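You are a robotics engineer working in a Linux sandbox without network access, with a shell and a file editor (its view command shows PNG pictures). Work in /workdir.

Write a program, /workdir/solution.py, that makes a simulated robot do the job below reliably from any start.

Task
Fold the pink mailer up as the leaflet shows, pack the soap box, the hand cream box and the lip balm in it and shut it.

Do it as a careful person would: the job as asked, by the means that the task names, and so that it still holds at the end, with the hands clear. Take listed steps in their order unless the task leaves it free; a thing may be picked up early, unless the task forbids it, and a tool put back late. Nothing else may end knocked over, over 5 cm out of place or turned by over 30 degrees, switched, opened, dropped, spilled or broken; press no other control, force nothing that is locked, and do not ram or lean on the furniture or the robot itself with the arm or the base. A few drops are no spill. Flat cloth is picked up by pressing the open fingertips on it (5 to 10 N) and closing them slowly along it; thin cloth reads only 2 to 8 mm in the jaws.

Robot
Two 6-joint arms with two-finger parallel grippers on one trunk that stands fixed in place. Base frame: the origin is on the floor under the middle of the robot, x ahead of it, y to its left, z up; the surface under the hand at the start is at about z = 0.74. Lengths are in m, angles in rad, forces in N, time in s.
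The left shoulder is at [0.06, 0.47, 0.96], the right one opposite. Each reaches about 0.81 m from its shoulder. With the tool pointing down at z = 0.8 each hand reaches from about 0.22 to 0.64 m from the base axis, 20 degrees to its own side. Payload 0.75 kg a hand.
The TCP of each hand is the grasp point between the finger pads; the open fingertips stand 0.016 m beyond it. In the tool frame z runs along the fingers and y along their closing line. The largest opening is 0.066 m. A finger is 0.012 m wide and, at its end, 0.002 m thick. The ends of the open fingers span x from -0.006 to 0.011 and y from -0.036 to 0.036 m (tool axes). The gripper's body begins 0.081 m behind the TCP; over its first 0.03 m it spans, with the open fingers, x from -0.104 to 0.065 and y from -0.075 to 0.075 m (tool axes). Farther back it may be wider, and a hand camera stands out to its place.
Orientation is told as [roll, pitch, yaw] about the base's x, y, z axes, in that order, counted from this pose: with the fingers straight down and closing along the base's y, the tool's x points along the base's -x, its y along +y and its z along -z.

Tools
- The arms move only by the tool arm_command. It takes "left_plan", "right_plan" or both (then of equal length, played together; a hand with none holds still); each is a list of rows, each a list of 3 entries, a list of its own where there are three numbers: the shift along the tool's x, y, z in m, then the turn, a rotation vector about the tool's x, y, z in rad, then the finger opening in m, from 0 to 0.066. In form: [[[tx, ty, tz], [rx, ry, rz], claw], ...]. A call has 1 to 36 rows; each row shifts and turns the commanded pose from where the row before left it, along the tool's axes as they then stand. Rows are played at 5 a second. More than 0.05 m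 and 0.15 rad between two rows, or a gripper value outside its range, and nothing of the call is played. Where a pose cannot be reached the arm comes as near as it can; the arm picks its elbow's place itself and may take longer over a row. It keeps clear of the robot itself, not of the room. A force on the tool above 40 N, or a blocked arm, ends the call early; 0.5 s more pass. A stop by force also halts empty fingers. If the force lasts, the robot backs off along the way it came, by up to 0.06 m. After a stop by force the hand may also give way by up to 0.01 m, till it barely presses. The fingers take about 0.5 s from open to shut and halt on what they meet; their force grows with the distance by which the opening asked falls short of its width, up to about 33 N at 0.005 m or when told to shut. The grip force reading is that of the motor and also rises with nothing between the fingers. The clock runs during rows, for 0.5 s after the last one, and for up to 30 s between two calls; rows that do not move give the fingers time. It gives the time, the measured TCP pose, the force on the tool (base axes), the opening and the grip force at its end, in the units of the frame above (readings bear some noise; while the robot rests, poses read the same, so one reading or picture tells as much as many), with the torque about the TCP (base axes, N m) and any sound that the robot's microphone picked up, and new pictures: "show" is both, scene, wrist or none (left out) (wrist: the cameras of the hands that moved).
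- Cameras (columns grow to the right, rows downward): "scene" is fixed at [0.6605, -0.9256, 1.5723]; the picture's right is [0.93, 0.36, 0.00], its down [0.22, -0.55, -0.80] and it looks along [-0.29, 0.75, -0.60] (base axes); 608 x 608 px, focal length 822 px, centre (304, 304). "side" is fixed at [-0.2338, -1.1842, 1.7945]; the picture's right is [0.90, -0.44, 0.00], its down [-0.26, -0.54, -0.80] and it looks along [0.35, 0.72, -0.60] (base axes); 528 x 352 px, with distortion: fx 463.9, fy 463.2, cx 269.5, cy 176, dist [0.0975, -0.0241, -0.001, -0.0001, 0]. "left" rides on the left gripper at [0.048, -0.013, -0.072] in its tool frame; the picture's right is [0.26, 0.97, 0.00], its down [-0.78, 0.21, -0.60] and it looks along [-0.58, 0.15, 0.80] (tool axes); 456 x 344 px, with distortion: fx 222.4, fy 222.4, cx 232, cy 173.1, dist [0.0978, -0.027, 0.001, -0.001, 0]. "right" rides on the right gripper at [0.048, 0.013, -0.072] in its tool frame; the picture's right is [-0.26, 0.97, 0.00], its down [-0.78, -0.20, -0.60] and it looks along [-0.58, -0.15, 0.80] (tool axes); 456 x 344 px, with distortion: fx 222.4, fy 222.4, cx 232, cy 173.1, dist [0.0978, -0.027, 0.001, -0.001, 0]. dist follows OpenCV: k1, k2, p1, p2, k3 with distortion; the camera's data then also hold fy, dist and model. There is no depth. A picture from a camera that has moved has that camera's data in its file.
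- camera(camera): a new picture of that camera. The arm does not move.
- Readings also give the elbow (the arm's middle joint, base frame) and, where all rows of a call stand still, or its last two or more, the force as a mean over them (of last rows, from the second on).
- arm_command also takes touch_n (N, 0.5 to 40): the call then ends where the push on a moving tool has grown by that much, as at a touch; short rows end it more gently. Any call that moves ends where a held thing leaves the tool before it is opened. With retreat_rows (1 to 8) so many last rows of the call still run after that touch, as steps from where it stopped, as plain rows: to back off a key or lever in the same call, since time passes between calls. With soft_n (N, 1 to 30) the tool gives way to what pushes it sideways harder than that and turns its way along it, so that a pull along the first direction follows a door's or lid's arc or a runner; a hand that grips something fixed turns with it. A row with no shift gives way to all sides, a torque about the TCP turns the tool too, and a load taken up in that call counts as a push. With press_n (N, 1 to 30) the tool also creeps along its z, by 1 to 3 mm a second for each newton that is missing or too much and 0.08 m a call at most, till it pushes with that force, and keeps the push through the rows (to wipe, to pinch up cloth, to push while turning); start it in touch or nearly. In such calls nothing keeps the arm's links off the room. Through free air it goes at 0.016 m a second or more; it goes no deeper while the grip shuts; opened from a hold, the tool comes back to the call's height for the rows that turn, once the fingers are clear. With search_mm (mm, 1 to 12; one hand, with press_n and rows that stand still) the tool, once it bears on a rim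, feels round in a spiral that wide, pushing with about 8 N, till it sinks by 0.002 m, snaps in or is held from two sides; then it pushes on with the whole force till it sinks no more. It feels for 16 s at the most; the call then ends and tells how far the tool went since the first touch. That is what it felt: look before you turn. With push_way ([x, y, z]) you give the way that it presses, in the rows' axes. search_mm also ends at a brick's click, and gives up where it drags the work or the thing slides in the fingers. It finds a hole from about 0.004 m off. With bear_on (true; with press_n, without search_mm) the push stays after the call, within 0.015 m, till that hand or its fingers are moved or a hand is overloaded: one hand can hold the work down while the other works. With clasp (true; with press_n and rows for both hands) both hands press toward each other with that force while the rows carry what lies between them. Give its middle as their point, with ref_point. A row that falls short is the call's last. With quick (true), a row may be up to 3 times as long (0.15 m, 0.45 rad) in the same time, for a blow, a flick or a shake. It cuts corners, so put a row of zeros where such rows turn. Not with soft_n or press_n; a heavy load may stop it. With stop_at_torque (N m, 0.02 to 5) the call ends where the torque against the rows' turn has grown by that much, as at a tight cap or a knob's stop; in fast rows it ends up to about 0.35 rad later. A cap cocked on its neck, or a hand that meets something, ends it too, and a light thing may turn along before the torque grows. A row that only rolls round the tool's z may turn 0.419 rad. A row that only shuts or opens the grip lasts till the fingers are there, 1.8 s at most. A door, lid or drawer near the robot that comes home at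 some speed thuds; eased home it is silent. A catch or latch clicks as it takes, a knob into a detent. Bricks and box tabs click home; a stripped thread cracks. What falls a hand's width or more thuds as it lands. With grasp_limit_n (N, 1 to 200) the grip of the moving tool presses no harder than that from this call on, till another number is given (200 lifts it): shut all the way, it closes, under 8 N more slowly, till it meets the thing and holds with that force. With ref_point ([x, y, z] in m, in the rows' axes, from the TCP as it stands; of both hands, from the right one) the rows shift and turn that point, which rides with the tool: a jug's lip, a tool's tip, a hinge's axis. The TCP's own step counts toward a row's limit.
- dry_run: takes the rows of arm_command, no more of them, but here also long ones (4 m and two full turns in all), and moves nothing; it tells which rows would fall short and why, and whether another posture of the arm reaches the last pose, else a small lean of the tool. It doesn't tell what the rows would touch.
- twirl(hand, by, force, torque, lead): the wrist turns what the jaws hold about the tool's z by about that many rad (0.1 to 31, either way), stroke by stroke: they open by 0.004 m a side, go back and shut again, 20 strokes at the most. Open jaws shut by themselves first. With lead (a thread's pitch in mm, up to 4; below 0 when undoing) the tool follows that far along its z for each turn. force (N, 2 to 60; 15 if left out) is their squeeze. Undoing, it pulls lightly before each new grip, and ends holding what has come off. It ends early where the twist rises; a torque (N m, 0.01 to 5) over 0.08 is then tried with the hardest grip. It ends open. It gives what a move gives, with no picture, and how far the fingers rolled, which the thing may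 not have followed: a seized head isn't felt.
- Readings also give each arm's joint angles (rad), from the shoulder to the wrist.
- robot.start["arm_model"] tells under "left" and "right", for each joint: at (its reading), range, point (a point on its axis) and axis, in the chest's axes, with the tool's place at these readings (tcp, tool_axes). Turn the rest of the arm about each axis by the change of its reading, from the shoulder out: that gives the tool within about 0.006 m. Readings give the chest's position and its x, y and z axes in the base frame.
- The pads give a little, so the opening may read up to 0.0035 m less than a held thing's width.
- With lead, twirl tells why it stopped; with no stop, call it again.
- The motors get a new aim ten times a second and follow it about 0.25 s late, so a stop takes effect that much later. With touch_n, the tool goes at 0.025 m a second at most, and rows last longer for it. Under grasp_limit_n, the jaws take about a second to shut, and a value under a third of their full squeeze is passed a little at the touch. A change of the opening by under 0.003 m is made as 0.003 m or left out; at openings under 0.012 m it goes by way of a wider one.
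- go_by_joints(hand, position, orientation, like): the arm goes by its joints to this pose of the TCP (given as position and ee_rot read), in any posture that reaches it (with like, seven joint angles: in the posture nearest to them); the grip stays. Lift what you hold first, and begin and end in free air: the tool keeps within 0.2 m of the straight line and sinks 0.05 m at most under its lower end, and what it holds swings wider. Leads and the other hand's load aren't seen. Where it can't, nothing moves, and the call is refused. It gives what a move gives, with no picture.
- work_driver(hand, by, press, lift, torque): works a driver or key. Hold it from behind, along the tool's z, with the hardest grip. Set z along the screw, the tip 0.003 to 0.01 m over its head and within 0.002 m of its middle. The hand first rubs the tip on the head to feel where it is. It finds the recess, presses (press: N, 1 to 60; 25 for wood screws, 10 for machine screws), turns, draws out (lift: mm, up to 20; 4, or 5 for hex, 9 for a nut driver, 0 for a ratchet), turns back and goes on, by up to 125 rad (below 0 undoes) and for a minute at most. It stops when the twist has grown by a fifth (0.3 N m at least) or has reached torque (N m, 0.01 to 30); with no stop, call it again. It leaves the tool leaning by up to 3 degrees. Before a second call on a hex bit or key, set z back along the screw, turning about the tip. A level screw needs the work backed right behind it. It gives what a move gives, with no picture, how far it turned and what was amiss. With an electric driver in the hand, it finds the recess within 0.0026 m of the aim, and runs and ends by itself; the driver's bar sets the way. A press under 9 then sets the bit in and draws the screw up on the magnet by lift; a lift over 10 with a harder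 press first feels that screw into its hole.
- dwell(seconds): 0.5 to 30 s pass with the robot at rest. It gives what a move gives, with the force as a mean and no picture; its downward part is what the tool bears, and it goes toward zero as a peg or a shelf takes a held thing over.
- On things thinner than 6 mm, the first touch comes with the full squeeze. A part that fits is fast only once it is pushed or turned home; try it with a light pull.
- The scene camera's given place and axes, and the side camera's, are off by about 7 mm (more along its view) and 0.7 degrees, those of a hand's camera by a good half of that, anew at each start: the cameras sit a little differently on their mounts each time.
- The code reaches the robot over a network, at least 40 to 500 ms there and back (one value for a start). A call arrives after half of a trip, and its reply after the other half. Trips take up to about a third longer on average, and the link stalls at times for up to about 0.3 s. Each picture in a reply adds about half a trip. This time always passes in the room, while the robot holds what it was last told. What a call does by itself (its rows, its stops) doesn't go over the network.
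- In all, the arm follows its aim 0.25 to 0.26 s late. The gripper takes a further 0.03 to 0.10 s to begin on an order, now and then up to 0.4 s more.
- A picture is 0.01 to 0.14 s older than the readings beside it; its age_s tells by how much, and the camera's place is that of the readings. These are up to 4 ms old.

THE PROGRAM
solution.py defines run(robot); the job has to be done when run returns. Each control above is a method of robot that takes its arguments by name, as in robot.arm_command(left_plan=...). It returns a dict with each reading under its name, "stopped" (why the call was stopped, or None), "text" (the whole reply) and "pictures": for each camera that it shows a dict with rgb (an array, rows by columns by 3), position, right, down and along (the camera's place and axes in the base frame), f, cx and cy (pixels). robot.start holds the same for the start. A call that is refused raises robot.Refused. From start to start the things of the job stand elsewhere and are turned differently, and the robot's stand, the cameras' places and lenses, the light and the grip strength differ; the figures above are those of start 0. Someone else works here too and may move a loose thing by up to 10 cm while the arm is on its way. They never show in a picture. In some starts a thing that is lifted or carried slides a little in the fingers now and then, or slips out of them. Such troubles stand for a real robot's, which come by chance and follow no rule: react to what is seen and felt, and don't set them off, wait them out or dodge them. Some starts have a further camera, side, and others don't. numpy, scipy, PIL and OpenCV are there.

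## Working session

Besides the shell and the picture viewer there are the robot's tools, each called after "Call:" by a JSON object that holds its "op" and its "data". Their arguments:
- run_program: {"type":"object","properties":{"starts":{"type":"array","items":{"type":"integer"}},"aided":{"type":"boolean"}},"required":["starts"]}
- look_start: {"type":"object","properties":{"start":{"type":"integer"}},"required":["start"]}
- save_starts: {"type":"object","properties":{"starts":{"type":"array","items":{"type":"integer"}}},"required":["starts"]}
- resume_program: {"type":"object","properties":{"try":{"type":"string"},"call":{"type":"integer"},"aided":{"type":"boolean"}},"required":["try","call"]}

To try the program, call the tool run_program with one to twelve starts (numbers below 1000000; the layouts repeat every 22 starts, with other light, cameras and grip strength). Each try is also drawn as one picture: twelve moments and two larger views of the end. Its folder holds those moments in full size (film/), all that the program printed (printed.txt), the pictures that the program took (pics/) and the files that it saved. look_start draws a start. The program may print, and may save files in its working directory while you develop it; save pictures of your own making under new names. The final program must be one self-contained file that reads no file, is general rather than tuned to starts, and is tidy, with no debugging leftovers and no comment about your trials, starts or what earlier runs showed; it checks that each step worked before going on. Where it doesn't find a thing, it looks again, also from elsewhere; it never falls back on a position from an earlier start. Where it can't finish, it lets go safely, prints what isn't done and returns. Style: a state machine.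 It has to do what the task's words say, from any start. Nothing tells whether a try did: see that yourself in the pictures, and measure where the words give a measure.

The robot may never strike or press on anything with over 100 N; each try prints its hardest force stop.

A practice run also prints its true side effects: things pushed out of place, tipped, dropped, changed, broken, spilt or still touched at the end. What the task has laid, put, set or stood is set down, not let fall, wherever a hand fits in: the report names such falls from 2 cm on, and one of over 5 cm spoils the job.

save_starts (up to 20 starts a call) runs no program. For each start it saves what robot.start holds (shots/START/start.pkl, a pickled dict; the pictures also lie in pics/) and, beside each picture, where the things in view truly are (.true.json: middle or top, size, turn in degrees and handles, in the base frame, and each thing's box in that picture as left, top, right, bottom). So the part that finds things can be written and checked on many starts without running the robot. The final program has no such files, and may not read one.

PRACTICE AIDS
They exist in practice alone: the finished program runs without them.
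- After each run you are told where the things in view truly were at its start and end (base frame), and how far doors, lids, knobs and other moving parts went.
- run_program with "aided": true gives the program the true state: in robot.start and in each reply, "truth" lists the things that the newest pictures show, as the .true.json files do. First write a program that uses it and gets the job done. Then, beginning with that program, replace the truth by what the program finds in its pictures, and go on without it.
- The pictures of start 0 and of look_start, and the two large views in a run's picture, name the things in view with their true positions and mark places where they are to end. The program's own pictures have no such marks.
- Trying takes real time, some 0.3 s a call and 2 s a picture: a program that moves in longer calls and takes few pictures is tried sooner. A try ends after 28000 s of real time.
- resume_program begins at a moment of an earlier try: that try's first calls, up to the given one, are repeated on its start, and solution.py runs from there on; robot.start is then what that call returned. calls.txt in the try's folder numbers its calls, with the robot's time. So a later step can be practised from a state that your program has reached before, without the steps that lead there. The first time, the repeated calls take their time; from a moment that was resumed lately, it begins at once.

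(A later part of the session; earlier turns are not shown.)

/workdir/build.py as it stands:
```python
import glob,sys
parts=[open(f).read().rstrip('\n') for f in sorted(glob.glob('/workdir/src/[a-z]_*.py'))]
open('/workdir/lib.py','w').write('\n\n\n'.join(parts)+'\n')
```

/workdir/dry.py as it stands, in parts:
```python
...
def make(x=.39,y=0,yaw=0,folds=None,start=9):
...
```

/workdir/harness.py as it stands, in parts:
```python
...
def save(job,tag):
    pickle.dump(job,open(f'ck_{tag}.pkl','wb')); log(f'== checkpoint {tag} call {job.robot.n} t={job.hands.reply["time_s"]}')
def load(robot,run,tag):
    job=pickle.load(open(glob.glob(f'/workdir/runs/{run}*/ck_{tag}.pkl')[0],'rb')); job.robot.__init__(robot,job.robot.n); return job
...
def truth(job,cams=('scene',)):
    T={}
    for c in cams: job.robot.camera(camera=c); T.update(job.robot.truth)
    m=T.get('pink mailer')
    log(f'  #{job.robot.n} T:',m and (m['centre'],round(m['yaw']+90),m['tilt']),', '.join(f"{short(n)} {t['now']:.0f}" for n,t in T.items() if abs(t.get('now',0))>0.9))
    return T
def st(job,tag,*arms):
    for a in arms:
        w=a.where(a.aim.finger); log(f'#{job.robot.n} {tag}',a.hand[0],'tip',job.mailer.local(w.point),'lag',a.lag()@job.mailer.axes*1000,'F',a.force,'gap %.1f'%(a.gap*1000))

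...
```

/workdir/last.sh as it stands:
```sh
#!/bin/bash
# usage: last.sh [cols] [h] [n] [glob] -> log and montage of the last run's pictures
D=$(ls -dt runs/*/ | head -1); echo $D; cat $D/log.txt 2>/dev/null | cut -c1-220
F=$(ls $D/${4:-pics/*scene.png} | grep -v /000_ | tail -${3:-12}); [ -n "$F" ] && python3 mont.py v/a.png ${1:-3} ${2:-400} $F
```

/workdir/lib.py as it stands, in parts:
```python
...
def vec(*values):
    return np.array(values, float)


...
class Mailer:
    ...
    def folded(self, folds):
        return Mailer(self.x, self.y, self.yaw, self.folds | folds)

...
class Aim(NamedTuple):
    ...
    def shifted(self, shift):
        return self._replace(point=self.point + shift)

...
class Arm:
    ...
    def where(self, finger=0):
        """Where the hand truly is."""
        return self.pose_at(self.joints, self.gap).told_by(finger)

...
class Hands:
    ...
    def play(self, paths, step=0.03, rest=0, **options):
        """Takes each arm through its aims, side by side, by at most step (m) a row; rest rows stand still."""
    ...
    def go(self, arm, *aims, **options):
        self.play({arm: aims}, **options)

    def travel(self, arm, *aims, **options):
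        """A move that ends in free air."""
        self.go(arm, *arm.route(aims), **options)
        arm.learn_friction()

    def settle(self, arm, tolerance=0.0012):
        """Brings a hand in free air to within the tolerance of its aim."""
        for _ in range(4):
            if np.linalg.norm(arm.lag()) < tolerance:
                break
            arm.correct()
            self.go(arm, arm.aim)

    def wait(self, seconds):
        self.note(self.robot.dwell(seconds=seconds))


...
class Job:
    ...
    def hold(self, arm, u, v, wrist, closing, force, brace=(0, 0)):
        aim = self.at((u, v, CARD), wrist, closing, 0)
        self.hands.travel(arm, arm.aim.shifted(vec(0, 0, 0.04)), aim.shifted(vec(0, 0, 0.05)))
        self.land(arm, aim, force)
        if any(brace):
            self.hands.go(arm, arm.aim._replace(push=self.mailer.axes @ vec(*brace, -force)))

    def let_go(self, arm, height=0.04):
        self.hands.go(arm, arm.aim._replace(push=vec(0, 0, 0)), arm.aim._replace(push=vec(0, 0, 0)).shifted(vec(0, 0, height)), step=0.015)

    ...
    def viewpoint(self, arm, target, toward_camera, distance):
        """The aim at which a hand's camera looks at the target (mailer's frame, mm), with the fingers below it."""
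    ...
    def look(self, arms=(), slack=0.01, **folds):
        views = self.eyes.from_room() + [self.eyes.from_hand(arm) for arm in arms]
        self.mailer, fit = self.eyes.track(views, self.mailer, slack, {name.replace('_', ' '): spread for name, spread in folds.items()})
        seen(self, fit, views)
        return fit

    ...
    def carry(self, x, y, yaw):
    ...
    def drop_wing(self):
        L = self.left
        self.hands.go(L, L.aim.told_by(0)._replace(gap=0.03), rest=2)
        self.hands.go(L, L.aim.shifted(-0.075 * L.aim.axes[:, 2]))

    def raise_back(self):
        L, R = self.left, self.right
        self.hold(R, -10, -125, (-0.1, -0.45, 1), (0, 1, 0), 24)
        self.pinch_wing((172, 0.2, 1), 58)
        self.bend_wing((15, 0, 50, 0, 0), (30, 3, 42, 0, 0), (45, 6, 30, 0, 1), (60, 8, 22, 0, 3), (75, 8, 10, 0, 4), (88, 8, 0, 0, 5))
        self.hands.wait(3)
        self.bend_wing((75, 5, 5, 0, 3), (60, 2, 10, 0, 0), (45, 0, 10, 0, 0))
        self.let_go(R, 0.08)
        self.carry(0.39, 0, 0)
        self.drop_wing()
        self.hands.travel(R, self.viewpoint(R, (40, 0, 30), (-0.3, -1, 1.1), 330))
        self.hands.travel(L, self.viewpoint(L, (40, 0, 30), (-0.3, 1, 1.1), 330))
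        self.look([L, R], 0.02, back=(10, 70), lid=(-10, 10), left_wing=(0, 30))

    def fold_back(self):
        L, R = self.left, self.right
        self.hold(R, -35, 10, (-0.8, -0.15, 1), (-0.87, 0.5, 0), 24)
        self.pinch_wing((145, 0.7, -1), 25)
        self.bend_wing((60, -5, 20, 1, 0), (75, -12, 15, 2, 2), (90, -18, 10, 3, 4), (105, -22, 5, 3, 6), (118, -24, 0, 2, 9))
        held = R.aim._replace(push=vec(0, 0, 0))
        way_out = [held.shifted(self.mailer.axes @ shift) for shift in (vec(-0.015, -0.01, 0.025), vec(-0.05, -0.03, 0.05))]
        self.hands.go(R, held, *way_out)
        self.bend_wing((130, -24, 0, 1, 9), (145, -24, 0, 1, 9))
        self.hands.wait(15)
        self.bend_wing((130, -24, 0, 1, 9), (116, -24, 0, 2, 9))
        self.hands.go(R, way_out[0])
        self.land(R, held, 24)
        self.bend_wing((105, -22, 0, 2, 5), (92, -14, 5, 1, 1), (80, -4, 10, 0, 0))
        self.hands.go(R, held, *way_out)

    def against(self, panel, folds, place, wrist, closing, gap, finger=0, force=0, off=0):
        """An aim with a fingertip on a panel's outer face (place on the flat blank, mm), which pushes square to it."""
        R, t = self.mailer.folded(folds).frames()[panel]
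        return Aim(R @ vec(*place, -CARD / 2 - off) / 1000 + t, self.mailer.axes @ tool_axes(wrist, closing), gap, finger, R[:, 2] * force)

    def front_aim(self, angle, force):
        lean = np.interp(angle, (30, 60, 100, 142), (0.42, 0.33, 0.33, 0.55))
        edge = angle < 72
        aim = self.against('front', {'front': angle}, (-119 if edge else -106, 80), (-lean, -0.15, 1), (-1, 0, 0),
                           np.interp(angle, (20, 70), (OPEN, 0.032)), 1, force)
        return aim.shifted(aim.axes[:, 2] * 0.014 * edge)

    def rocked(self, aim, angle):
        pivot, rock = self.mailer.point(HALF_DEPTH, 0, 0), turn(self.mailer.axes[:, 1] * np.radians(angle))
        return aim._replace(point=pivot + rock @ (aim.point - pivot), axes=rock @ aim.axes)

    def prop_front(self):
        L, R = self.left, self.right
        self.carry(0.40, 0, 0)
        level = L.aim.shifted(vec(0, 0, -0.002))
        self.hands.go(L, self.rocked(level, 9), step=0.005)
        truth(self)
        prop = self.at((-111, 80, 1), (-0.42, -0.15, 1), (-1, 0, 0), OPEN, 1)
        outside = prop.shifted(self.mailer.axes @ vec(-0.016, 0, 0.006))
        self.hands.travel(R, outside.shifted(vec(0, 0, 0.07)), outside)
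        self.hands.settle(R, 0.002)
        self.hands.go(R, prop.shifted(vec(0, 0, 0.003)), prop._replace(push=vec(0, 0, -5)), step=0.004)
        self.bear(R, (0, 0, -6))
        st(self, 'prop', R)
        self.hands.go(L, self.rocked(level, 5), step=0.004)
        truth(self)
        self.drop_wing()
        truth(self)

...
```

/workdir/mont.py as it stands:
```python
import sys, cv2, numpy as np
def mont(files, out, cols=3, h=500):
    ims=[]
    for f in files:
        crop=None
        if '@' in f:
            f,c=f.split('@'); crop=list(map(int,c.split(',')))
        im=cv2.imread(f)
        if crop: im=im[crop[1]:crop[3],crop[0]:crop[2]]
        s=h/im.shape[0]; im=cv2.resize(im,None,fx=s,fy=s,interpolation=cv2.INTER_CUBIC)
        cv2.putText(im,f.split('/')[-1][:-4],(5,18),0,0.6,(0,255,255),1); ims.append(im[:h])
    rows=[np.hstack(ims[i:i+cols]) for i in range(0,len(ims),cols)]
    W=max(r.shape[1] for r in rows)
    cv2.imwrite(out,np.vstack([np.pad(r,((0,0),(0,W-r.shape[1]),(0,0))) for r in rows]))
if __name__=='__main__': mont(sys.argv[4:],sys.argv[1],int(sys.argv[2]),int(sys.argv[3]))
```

```bash
cd /workdir && python3 - <<'EOF'
s=open('/workdir/src/f_job.py').read()
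s=s.replace("""        self.carry(0.39, 0, 0)
        self.drop_wing()
        self.hands.travel(R, self.viewpoint(R, (40, 0, 30), (-0.3, -1, 1.1), 330))
        self.hands.travel(L, self.viewpoint(L, (40, 0, 30), (-0.3, 1, 1.1), 330))
        self.look([L, R], 0.02, back=(10, 70), lid=(-10, 10), left_wing=(0, 30))
""","""        self.carry(0.395, 0, 0)
""")
s=s.replace("""        self.hands.go(R, held, *way_out)

    def against""","""        self.drop_wing()
        self.hands.go(R, held, *way_out)
        self.look_around(0.01, back=(50, 95), lid=(-20, 10), left_wing=(0, 30), front=(0, 30))

    def look_around(self, slack, **folds):
        for arm in self.left, self.right:
            self.hands.travel(arm, self.viewpoint(arm, (20, 0, 30), (-0.3, arm.side, 1.1), 330))
        return self.look([self.left, self.right], slack, **folds)

    def against""")
s=s.replace("(105, -22, 0, 2, 5), (92, -14, 5, 1, 1), (80, -4, 10, 0, 0)","(105, -22, 0, 2, 5), (95, -16, 5, 1, 1), (87, -8, 10, 0, 0)")
s=s.replace("        self.carry(0.40, 0, 0)\n","").replace("self.rocked(level, 9)","self.rocked(level, 22)").replace("self.rocked(level, 5)","self.rocked(level, 7)")
a=s.index("        self.drop_wing()\n        truth(self)\n\n    def fold_front")
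s=s[:a]+'''        self.drop_wing()
        truth(self)
        self.hold(L, -5, 150, (-0.06, 0.54, 1), (0, 1, 0), 22)
        truth(self)
        self.sweep_front((14, 5), (30, 6), (45, 6), (55, 6))
        self.hands.wait(2)
        away = R.where(1).shifted(self.mailer.axes @ vec(-0.03, 0, 0))
        self.hands.play({R: [away, away.shifted(vec(0, 0, 0.04))], L: [L.aim._replace(push=vec(0, 0, -22))] * 2})
        self.let_go(L, 0.06)
        self.look_around(0.02, front=(0, 50), back=(10, 70), lid=(-10, 10), left_wing=(0, 30))

    def sweep_front(self, *steps):
        L, R = self.left, self.right
        aims = [self.front_aim(a, f) for a, f in steps]
        self.hands.play({R: aims, L: [L.aim._replace(push=vec(*-0.6 * aim.push[:2], -22)) for aim in aims]}, step=0.008)
        st(self, f'front {steps[-1]}', R)
        truth(self)

    def fold_front(self):
        L, R = self.left, self.right
        self.hold(L, -5, 150, (-0.06, 0.54, 1), (0, 1, 0), 22)
        start = self.front_aim(14, 0).shifted(self.mailer.axes @ vec(-0.01, 0, 0))
        self.hands.travel(R, start.shifted(vec(0, 0, 0.07)), start)
        self.hands.settle(R, 0.002)
        self.sweep_front((14, 1), (30, 3), (45, 5), (60, 6), (75, 6), (90, 7), (108, 8))
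        self.sweep_front((120, 8), (132, 9), (142, 10))
        self.hands.wait(15)
        self.sweep_front((130, 7), (115, 4), (100, 2), (85, 0), (74, 0))
        self.mailer = self.mailer.folded({'front': 82})
        self.let_go(R, 0.06)
        self.let_go(L, 0.06)
        self.look_around(0.01, front=(0, 100), back=(70, 90), lid=(-20, 10), left_wing=(0, 30))
'''
open('/workdir/src/f_job.py','w').write(s)
EOF
python3 build.py; cat > t9.py <<'EOF'
import dry,clear,lib; from lib import *
j=dry.make(.342,folds={'left wing':24})
j.raise_back(); j.prop_front(); j.mailer=j.mailer.folded({'front':22}); j.fold_back()
EOF
python3 t9.py | grep -v 'tip|'; cat > solution.py <<'EOF'
import sys; sys.path.insert(0,'/workdir')
from lib import *
from harness import *
def run(robot):
    j=load(robot,'023','wing'); j.raise_back(); save(j,'raised'); j.prop_front(); save(j,'prop'); j.fold_back(); save(j,'back'); j.fold_front(); save(j,'front')
EOF
```

```text
pinch_wing:836 l  [30. 63. 46. 36. 69. 14.]  f+|L.wing 2
pinch_wing:837 l  [28. 62. 52. 37. 66.  9.]  f+|L.wing 4
prop_front:916 l MISS 34 [ 17.  67.  54.  84.  74. -53.]  rail|table -8, f-|L.wing 1
prop_front:920 r  [ 73.  54.  63. -25.  52.  -1.]  rail|platform 7
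prop_front:925 l MISS 1 [ 18.  60.  69.  88.  69. -73.]  f-|L.wing -1, rail|table 8
sweep_front:941 r  [ 69.  54.  56. -18.  57. -11.]  f+|front 0, f+|L.front ear 4
pinch_wing:836 l  [ 26.  47.  75.  58.  60. 129.]  f-|L.wing 2
pinch_wing:837 l  [ 24.  51.  71.  57.  62. 129.]  f-|L.wing 4
drop_wing:861 l  [27. 36. 99. 79. 46. 72.]  f+|L.wing 4
```

```bash
cd /workdir && python3 - <<'EOF'
s=open('/workdir/src/f_job.py').read()
s=s.replace("""        self.carry(0.395, 0, 0)
""","""        self.carry(0.395, 0, 0)
        self.drop_wing()
        self.look_around(0.02, back=(10, 70), lid=(-10, 10), left_wing=(0, 30))
""")
s=s.replace("""        self.drop_wing()
        self.hands.go(R, held, *way_out)
        self.look_around(0.01, back=(50, 95), lid=(-20, 10), left_wing=(0, 30), front=(0, 30))
""","""        self.hands.go(R, held, *way_out)
""")
s=s.replace("(95, -16, 5, 1, 1), (87, -8, 10, 0, 0)","(92, -14, 5, 1, 1), (81, -4, 10, 0, 0)")
s=s.replace("level = L.aim.shifted(vec(0, 0, -0.002))","level = L.aim.shifted(vec(0, 0, 0.001))").replace("self.rocked(level, 22)","self.rocked(level, 20)").replace("self.rocked(level, 7)","self.rocked(level, 9)")
a=s.index("        self.hold(L, -5, 150, (-0.06, 0.54, 1), (0, 1, 0), 22)\n        truth(self)\n        self.sweep_front((14, 5)"); b=s.index("    def sweep_front")
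s=s[:a]+"\n"+s[b:]
a=s.index("        start = self.front_aim(14, 0)"); b=s.index("        self.sweep_front((120")
s=s[:a]+"""        truth(self)
        self.sweep_front((14, 5), (30, 6), (45, 6))
        self.sweep_front((60, 6), (75, 6), (90, 7), (108, 8))
"""+s[b:]
open('/workdir/src/f_job.py','w').write(s)
EOF
python3 build.py; cat > t9.py <<'EOF'
import dry,clear,lib; from lib import *
j=dry.make(.342,folds={'left wing':24})
j.raise_back(); j.fold_back(); j.prop_front()
EOF
python3 t9.py | grep -v 'tip|' | grep -v pinch_; cat > solution.py <<'EOF'
import sys; sys.path.insert(0,'/workdir')
from lib import *
from harness import *
def run(robot):
    j=load(robot,'023','wing'); j.raise_back(); save(j,'raised'); j.fold_back(); save(j,'back'); j.prop_front(); save(j,'prop'); j.fold_front(); save(j,'front')
EOF
```

```text
drop_wing:861 l  [ 19.  55.  76.  90.  67. -82.]  f+|L.wing 5
prop_front:916 l  [ 22.  50.  75.  65.  65. 104.]  f+|L.wing -1
prop_front:920 r  [ 73.  54.  63. -25.  52.  -1.]  rail|platform 7
prop_front:925 l  [24. 43. 87. 69. 55. 90.]  f+|L.wing -1
```

Call:
{"op": "resume_program", "data": {"try": "023_start9", "call": 39, "aided": true}}

```text
start 9: the program ran to its end; ended at 242 s after 109 calls; force stops 0; side effects: none; picture: runs/033_start9/film.png
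truly, at the start (base frame, m): pink mailer middle [0.342, 0.004, 0.741], turned -90.0 degrees; soap box middle [0.456, -0.199, 0.748], turned -177.0 degrees; pink mailer inside top [0.346, 0.005, 0.743], turned -90.0 degrees; hand cream box middle [0.344, -0.295, 0.748], turned 63.0 degrees; lip balm middle [0.6, 0.242, 0.748], turned 17.0 degrees; caddy handle middle [0.375, -0.405, 0.812], turned -180.0 degrees; pink mailer left outer wall middle [0.342, 0.134, 0.741], turned to -0.0 degrees (shut 90.0, open 0.0); pink mailer left wall top middle [0.341, 0.169, 0.741], turned to 0.0 degrees (shut 90.0, open 0.0); pink mailer left front ear middle [0.255, 0.124, 0.741], turned to -0.0 degrees (shut 90.0, open 0.0); pink mailer left inner wall middle [0.341, 0.204, 0.741], turned to 0.0 degrees (shut 90.0, open 0.0); pink mailer left back ear middle [0.428, 0.125, 0.741], turned to 0.0 degrees (shut 90.0, open 0.0); pink mailer right inner wall middle [0.344, -0.195, 0.741], turned to 0.0 degrees (shut 90.0, open 0.0); pink mailer right wall top middle [0.343, -0.16, 0.741], turned to 0.0 degrees (shut 90.0, open 0.0); pink mailer front wall middle [0.255, 0.004, 0.741], turned to 0.0 degrees (shut 90.0, open 0.0); pink mailer right back ear middle [0.43, -0.115, 0.741], turned to 0.0 degrees (shut 90.0, open 0.0); pink mailer back wall middle [0.431, 0.005, 0.741], turned to -0.0 degrees (shut 90.0, open 0.0)
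truly, at the end (base frame, m): pink mailer middle [0.394, 0.004, 0.742], turned -90.0 degrees; soap box middle [0.478, -0.202, 0.748], turned 177.0 degrees; pink mailer inside top [0.398, 0.004, 0.743], turned -90.0 degrees; hand cream box middle [0.344, -0.295, 0.748], turned 63.0 degrees; lip balm middle [0.6, 0.242, 0.748], turned 17.0 degrees; pink mailer left lid wing middle [0.481, 0.114, 0.856], turned to 10.3 degrees (shut 90.0, open 0.0); pink mailer right lid wing middle [0.483, -0.107, 0.855], turned to 1.2 degrees (shut 90.0, open 0.0); pink mailer right front ear middle [0.33, -0.114, 0.771], turned to -13.3 degrees (shut 90.0, open 0.0); pink mailer left front ear middle [0.332, 0.124, 0.771], turned to -13.3 degrees (shut 90.0, open 0.0); pink mailer left back ear middle [0.46, 0.124, 0.771], turned to -1.0 degrees (shut 90.0, open 0.0); pink mailer right back ear middle [0.458, -0.116, 0.771], turned to -1.0 degrees (shut 90.0, open 0.0); pink mailer right wall top middle [0.393, -0.16, 0.742], turned to 0.3 degrees (shut 90.0, open 0.0); pink mailer left wall top middle [0.396, 0.169, 0.742], turned to 1.3 degrees (shut 90.0, open 0.0); pink mailer left inner wall middle [0.396, 0.204, 0.743], turned to 0.8 degrees (shut 90.0, open 0.0); pink mailer right outer wall middle [0.393, -0.126, 0.741], turned to 0.0 degrees (shut 90.0, open 0.0); pink mailer right inner wall middle [0.393, -0.195, 0.742], turned to 0.0 degrees (shut 90.0, open 0.0)
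truly, parts that move: pink mailer left outer wall turns from 90 (shut) to 0 (open) degrees: -0 at the start, -3.3 to 1.2 on the way, -0 at the end; pink mailer left wall top turns from 90 (shut) to 0 (open) degrees: 0 at the start, 0 to 3.2 on the way, 1.3 at the end; pink mailer left front ear turns from 90 (shut) to 0 (open) degrees: -0 at the start, -27.8 to 0.3 on the way, -13.3 at the end; pink mailer left inner wall turns from 90 (shut) to 0 (open) degrees: 0 at the start, 0 to 0.8 on the way, 0.8 at the end; pink mailer left back ear turns from 90 (shut) to 0 (open) degrees: 0 at the start, -6.2 to 0 on the way, -1 at the end; pink mailer right inner wall turns from 90 (shut) to 0 (open) degrees: 0 at the start, 0 to 0 on the way, 0 at the end; pink mailer right wall top turns from 90 (shut) to 0 (open) degrees: 0 at the start, 0 to 0.4 on the way, 0.3 at the end; pink mailer front wall turns from 90 (shut) to 0 (open) degrees: 0 at the start, 0 to 148.4 on the way, 88.5 at the end
```

```bash
cd /workdir && ./last.sh 4 330 8 2>/dev/null | grep -v 'ready\|pinched' | cut -c1-150
```

```text
runs/033_start9/
#57 (88, 8, 0, 0, 5) l tip [ 56.9  98.5 116.3] lag [-1.1 -0.5  0.7] F [-0.8 -0.3  6.6] gap 2.2
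  #59 T: ([0.338, 0.007, 0.741], 2, 0) R.back ear 1, lid 15, R.lid wing 1, back 79, R.front ear 1
#61 (45, 0, 10, 0, 0) l tip [137.8  97.8  82.5] lag [0.8 0.4 0.2] F [-3.4  3.2  1.1] gap 2.2
  #63 T: ([0.338, 0.007, 0.745], 2, 2) L.lid wing 7, R.outer 2, R.front ear 2, R.back ear 1, lid 7, back 37
  #66 T: ([0.39, 0.006, 0.745], -1, 1) L.lid wing 10, R.front ear 1, lid 4, back 40, R.back ear 1
  #74 SEEN 0.386 0.005 -1 share 0.85 n 1572 err -4 -2 0| back 39/? L.wing 8/10
== checkpoint raised call 74 t=111.6
#93 (118, -24, 0, 2, 9) l tip [32.2 99.9 83.4] lag [-3.9 -1.9 -0.7] F [ 4.5 -1.9  7.5] gap 3.0
  #95 T: ([0.39, 0.007, 0.741], 0, 0) L.lid wing 3, back 112, lid -12, R.front ear 1
#97 (145, -24, 0, 1, 9) l tip [-1.5 99.2 62.2] lag [-4.1 -1.2 -1.1] F [-0.6  3.8 11.7] gap 3.0
  #99 T: ([0.389, 0.004, 0.741], -1, 0) L.lid wing 5, L.back ear -2, lid -11, R.lid wing 1, R.front ear 1
#101 (116, -24, 0, 2, 9) l tip [29.2 97.1 82.2] lag [1.7 0.9 1.5] F [-1.2  1.7  8. ] gap 3.0
  #103 T: ([0.387, 0.004, 0.741], -1, 0) L.lid wing 3, L.back ear -1, R.front ear 1, lid -16, back 114, R.lid wing 1
#108 (81, -4, 10, 0, 0) l tip [71.3 95.4 86.7] lag [1.2 2.8 1.7] F [-0.8  0.1 -2.4] gap 1.9
  #110 T: ([0.387, 0.004, 0.741], -1, 0) L.lid wing 10, L.back ear -1, back 79, lid -3, R.front ear 1
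== checkpoint back call 111 t=178.6
  #113 T: ([0.391, 0.006, 0.748], -1, 7) L.lid wing 10, L.back ear -1, R.front ear 1, lid -5, back 69
#119 prop r tip [-113.    77.6    1.3] lag [-0.2  0.4 -0.1] F [1.5 5.  6.7] gap 65.3
  #121 T: ([0.392, 0.005, 0.746], -1, 5) L.lid wing 10, L.back ear -1, L.outer 1, lid -3, back 75, R.front ear 1
  #124 T: ([0.392, 0.005, 0.746], -1, 5) L.lid wing 10, L.outer 1, L.back ear -1, back 75, lid -3, R.front ear 1
== checkpoint prop call 124 t=193.6
  #131 T: ([0.392, 0.005, 0.742], -1, 0) L.top 2, front 10, L.back ear -1, L.lid wing 10, back 75, R.front ear 1, lid -3
#132 front (45, 6) r tip [-108.9   82.6   26.3] lag [11.1 -1.6  5.1] F [-7.6 -2.1 -2.5] gap 51.0
  #133 T: ([0.393, 0.005, 0.742], -1, 1) L.top 1, L.back ear -1, front 28, L.lid wing 10, back 75, R.front ear 1, lid -3
#134 front (108, 8) r tip [-30.3  75.1  47.8] lag [-12.4   4.8   0.9] F [-5.4 -1.9  0.9] gap 32.7
  #135 T: ([0.394, 0.005, 0.741], 0, 0) L.top 1, L.back ear -1, front 118, back 75, L.lid wing 10, lid -3, R.front ear 1
#136 front (142, 10) r tip [-12.4  72.4  33.8] lag [-5.8  7.  -0.7] F [-10.3  -9.8  16.7] gap 31.9
  #137 T: ([0.394, 0.005, 0.741], 0, 0) L.top 1, L.front ear -9, L.back ear -1, front 142, back 75, L.lid wing 10, lid -3, R.front ear -8
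#139 front (74, 0) r tip [-70.4  76.   36.6] lag [-1.4  3.6 12.1] F [ 1.7  5.  -1.2] gap 32.1
  #140 T: ([0.394, 0.005, 0.742], 0, 0) L.top 1, L.front ear -13, front 89, L.back ear -1, L.lid wing 10, back 75, lid -3, R.front ear -13
  #148 SEEN 0.390 0.002 -1 share 0.75 n 1276 err -4 -2 -1| front 92/? back 76/? lid -4/? L.front ear 0/-13 L.wing 10/10 R.front ear 0/-13
== checkpoint front call 148 t=240.8
```

```bash
cd /workdir && ls && wc -l src/*.py && cat src/a_head.py src/b_model.py
```

```text
__pycache__
build.py
clear.py
dev.py
dry.py
exp.py
geo.py
harness.py
last.sh
lib.py
mont.py
pics
runs
shots
solution.py
src
start0
t1.py
t10.py
t2.py
t3.py
t4.py
t5.py
t6.py
t7.py
t8.py
t9.py
v
viz.py
   38 src/a_head.py
   89 src/b_model.py
  207 src/c_vision.py
  257 src/d_arm.py
  113 src/e_eyes.py
  235 src/f_job.py
    1 src/z_dev.py
  940 total
from typing import NamedTuple

import cv2
import numpy as np
from scipy.optimize import least_squares
from scipy.spatial.transform import Rotation

TABLE = 0.74
SIDE = {'left': 1, 'right': -1}
DOWN = np.diag([-1.0, 1.0, -1.0])


def vec(*values):
    return np.array(values, float)


def unit(a):
    return np.asarray(a, float) / np.linalg.norm(a)


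def turn(rotvec):
    return cv2.Rodrigues(np.asarray(rotvec, float))[0]


def rotvec_of(matrix):
    return Rotation.from_matrix(matrix).as_rotvec()


def rx(degrees):
    return turn(vec(np.radians(degrees), 0, 0))


def ry(degrees):
    return turn(vec(0, np.radians(degrees), 0))


def rz(degrees):
    return turn(vec(0, 0, np.radians(degrees)))
# ---------------------------------------------------------------- shapes
# Mailer frame: origin on the table under the middle of the base, u toward the
# lid, v to the left, w up. Outlines and places in this frame are in mm.

CARD = 3.0
HALF_DEPTH, HALF_WIDTH, HEIGHT = 56.5, 98.3, 63.0


class Plate:
    """A prism: its outline, and points along the rims of both faces with the rims' directions (m)."""

    def __init__(self, outline, thickness):
        self.outline = np.array([(u, v, 0) for u, v in outline]) / 1000
        self.half = vec(0, 0, thickness / 2000)
        points, ways = [], []
        for a, b in zip(self.outline, np.roll(self.outline, -1, axis=0)):
            count = max(1, round(np.linalg.norm(b - a) / 0.004))
            points += [a + (b - a) * (i + 0.5) / count for i in range(count)]
            ways += [unit(b - a)] * count
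        self.rim, self.ways = np.vstack([points + self.half, points - self.half]), np.vstack([ways, ways])


def mirrored(half):
    return half + [(u, -v) for u, v in half[::-1]]


def make_panels():
    """name: (parent, point on the hinge, hinge axis, plate), all on the flat blank"""
    panels = {
        'base': (None, (0, 0), (1, 0), mirrored([(-56.5, 98.3), (56.5, 98.3)])),
        'front': ('base', (-56.5, 0), (0, 1), mirrored([(-109, 3), (-112, 8), (-119, 10), (-119, 95), (-56.5, 95)])),
        'back': ('base', (56.5, 0), (0, -1), mirrored([(56.5, 95), (119.4, 95)])),
        'lid': ('back', (119.4, 0), (0, -1), mirrored([(119.4, 87.5), (229.1, 87.5)])),
        'tuck': ('lid', (229.1, 0), (0, -1), mirrored([(229.1, 86), (266, 86), (273, 84.6), (279, 80.7),
                                                      (283, 75), (284.5, 68)])),
    }
    ear = [(60, 95), (60, 142), (63, 145), (103, 145), (116, 122), (118, 95)]
    sides = {
        'front ear': ('front', 95, [(-u, v) for u, v in ear]),
        'back ear': ('back', 95, ear),
        'outer': ('base', 98.3, [(-56.5, 98.3), (-56.5, 161.3), (56.5, 161.3), (56.5, 98.3)]),
        'top': ('{} outer', 161.3, [(-53, 161.3), (-53, 168.3), (53, 168.3), (53, 161.3)]),
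        'inner': ('{} top', 168.3, [(-53, 168.3), (-50.5, 229), (-39, 229), (-38, 232), (-22, 232), (-21, 229),
                                    (21, 229), (22, 232), (38, 232), (39, 229), (50.5, 229), (53, 168.3)]),
        'wing': ('lid', 87.5, [(121, 87.5), (123, 98), (131, 111), (145, 124), (170, 140), (199, 141), (220, 87.5)]),
    }
    for hand, s in SIDE.items():
        for name, (parent, v0, outline) in sides.items():
            panels[f'{hand} {name}'] = (parent.format(hand), (0, s * v0), (s, 0), [(u, s * v) for u, v in outline])
    return {name: (parent, vec(*point, 0) / 1000, vec(*axis, 0), Plate(outline, CARD))
            for name, (parent, point, axis, outline) in panels.items()}


PANELS = make_panels()


class Mailer:
    """Where the mailer lies (x, y in m, yaw in degrees) and how far each crease is folded (degrees)."""
    name = 'mailer'

    def __init__(self, x, y, yaw, folds=None):
        self.x, self.y, self.yaw = x, y, yaw
        self.folds = dict.fromkeys(PANELS, 0.0) | (folds or {})
        self.origin, self.axes = vec(x, y, TABLE), rz(yaw)

    def moved(self, x, y, yaw):
        return Mailer(self.x + x, self.y + y, self.yaw + yaw, self.folds)

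    def folded(self, folds):
        return Mailer(self.x, self.y, self.yaw, self.folds | folds)

    def point(self, u, v, w):
        return self.origin + self.axes @ vec(u, v, w) / 1000

    def local(self, point):
        return (point - self.origin) @ self.axes * 1000

    def frames(self):
        """For each panel (R, t), which carry its place on the flat blank into the base frame."""
        out = {'base': (self.axes, self.point(0, 0, CARD / 2))}
        for name, (parent, point, axis, _) in PANELS.items():
            if parent:
                R, t = out[parent]
                fold = turn(axis * np.radians(self.folds[name]))
                out[name] = R @ fold, t + R @ (point - fold @ point)
        return out

    def plates(self):
        return [(PANELS[name][3], R, t) for name, (R, t) in self.frames().items()]
```

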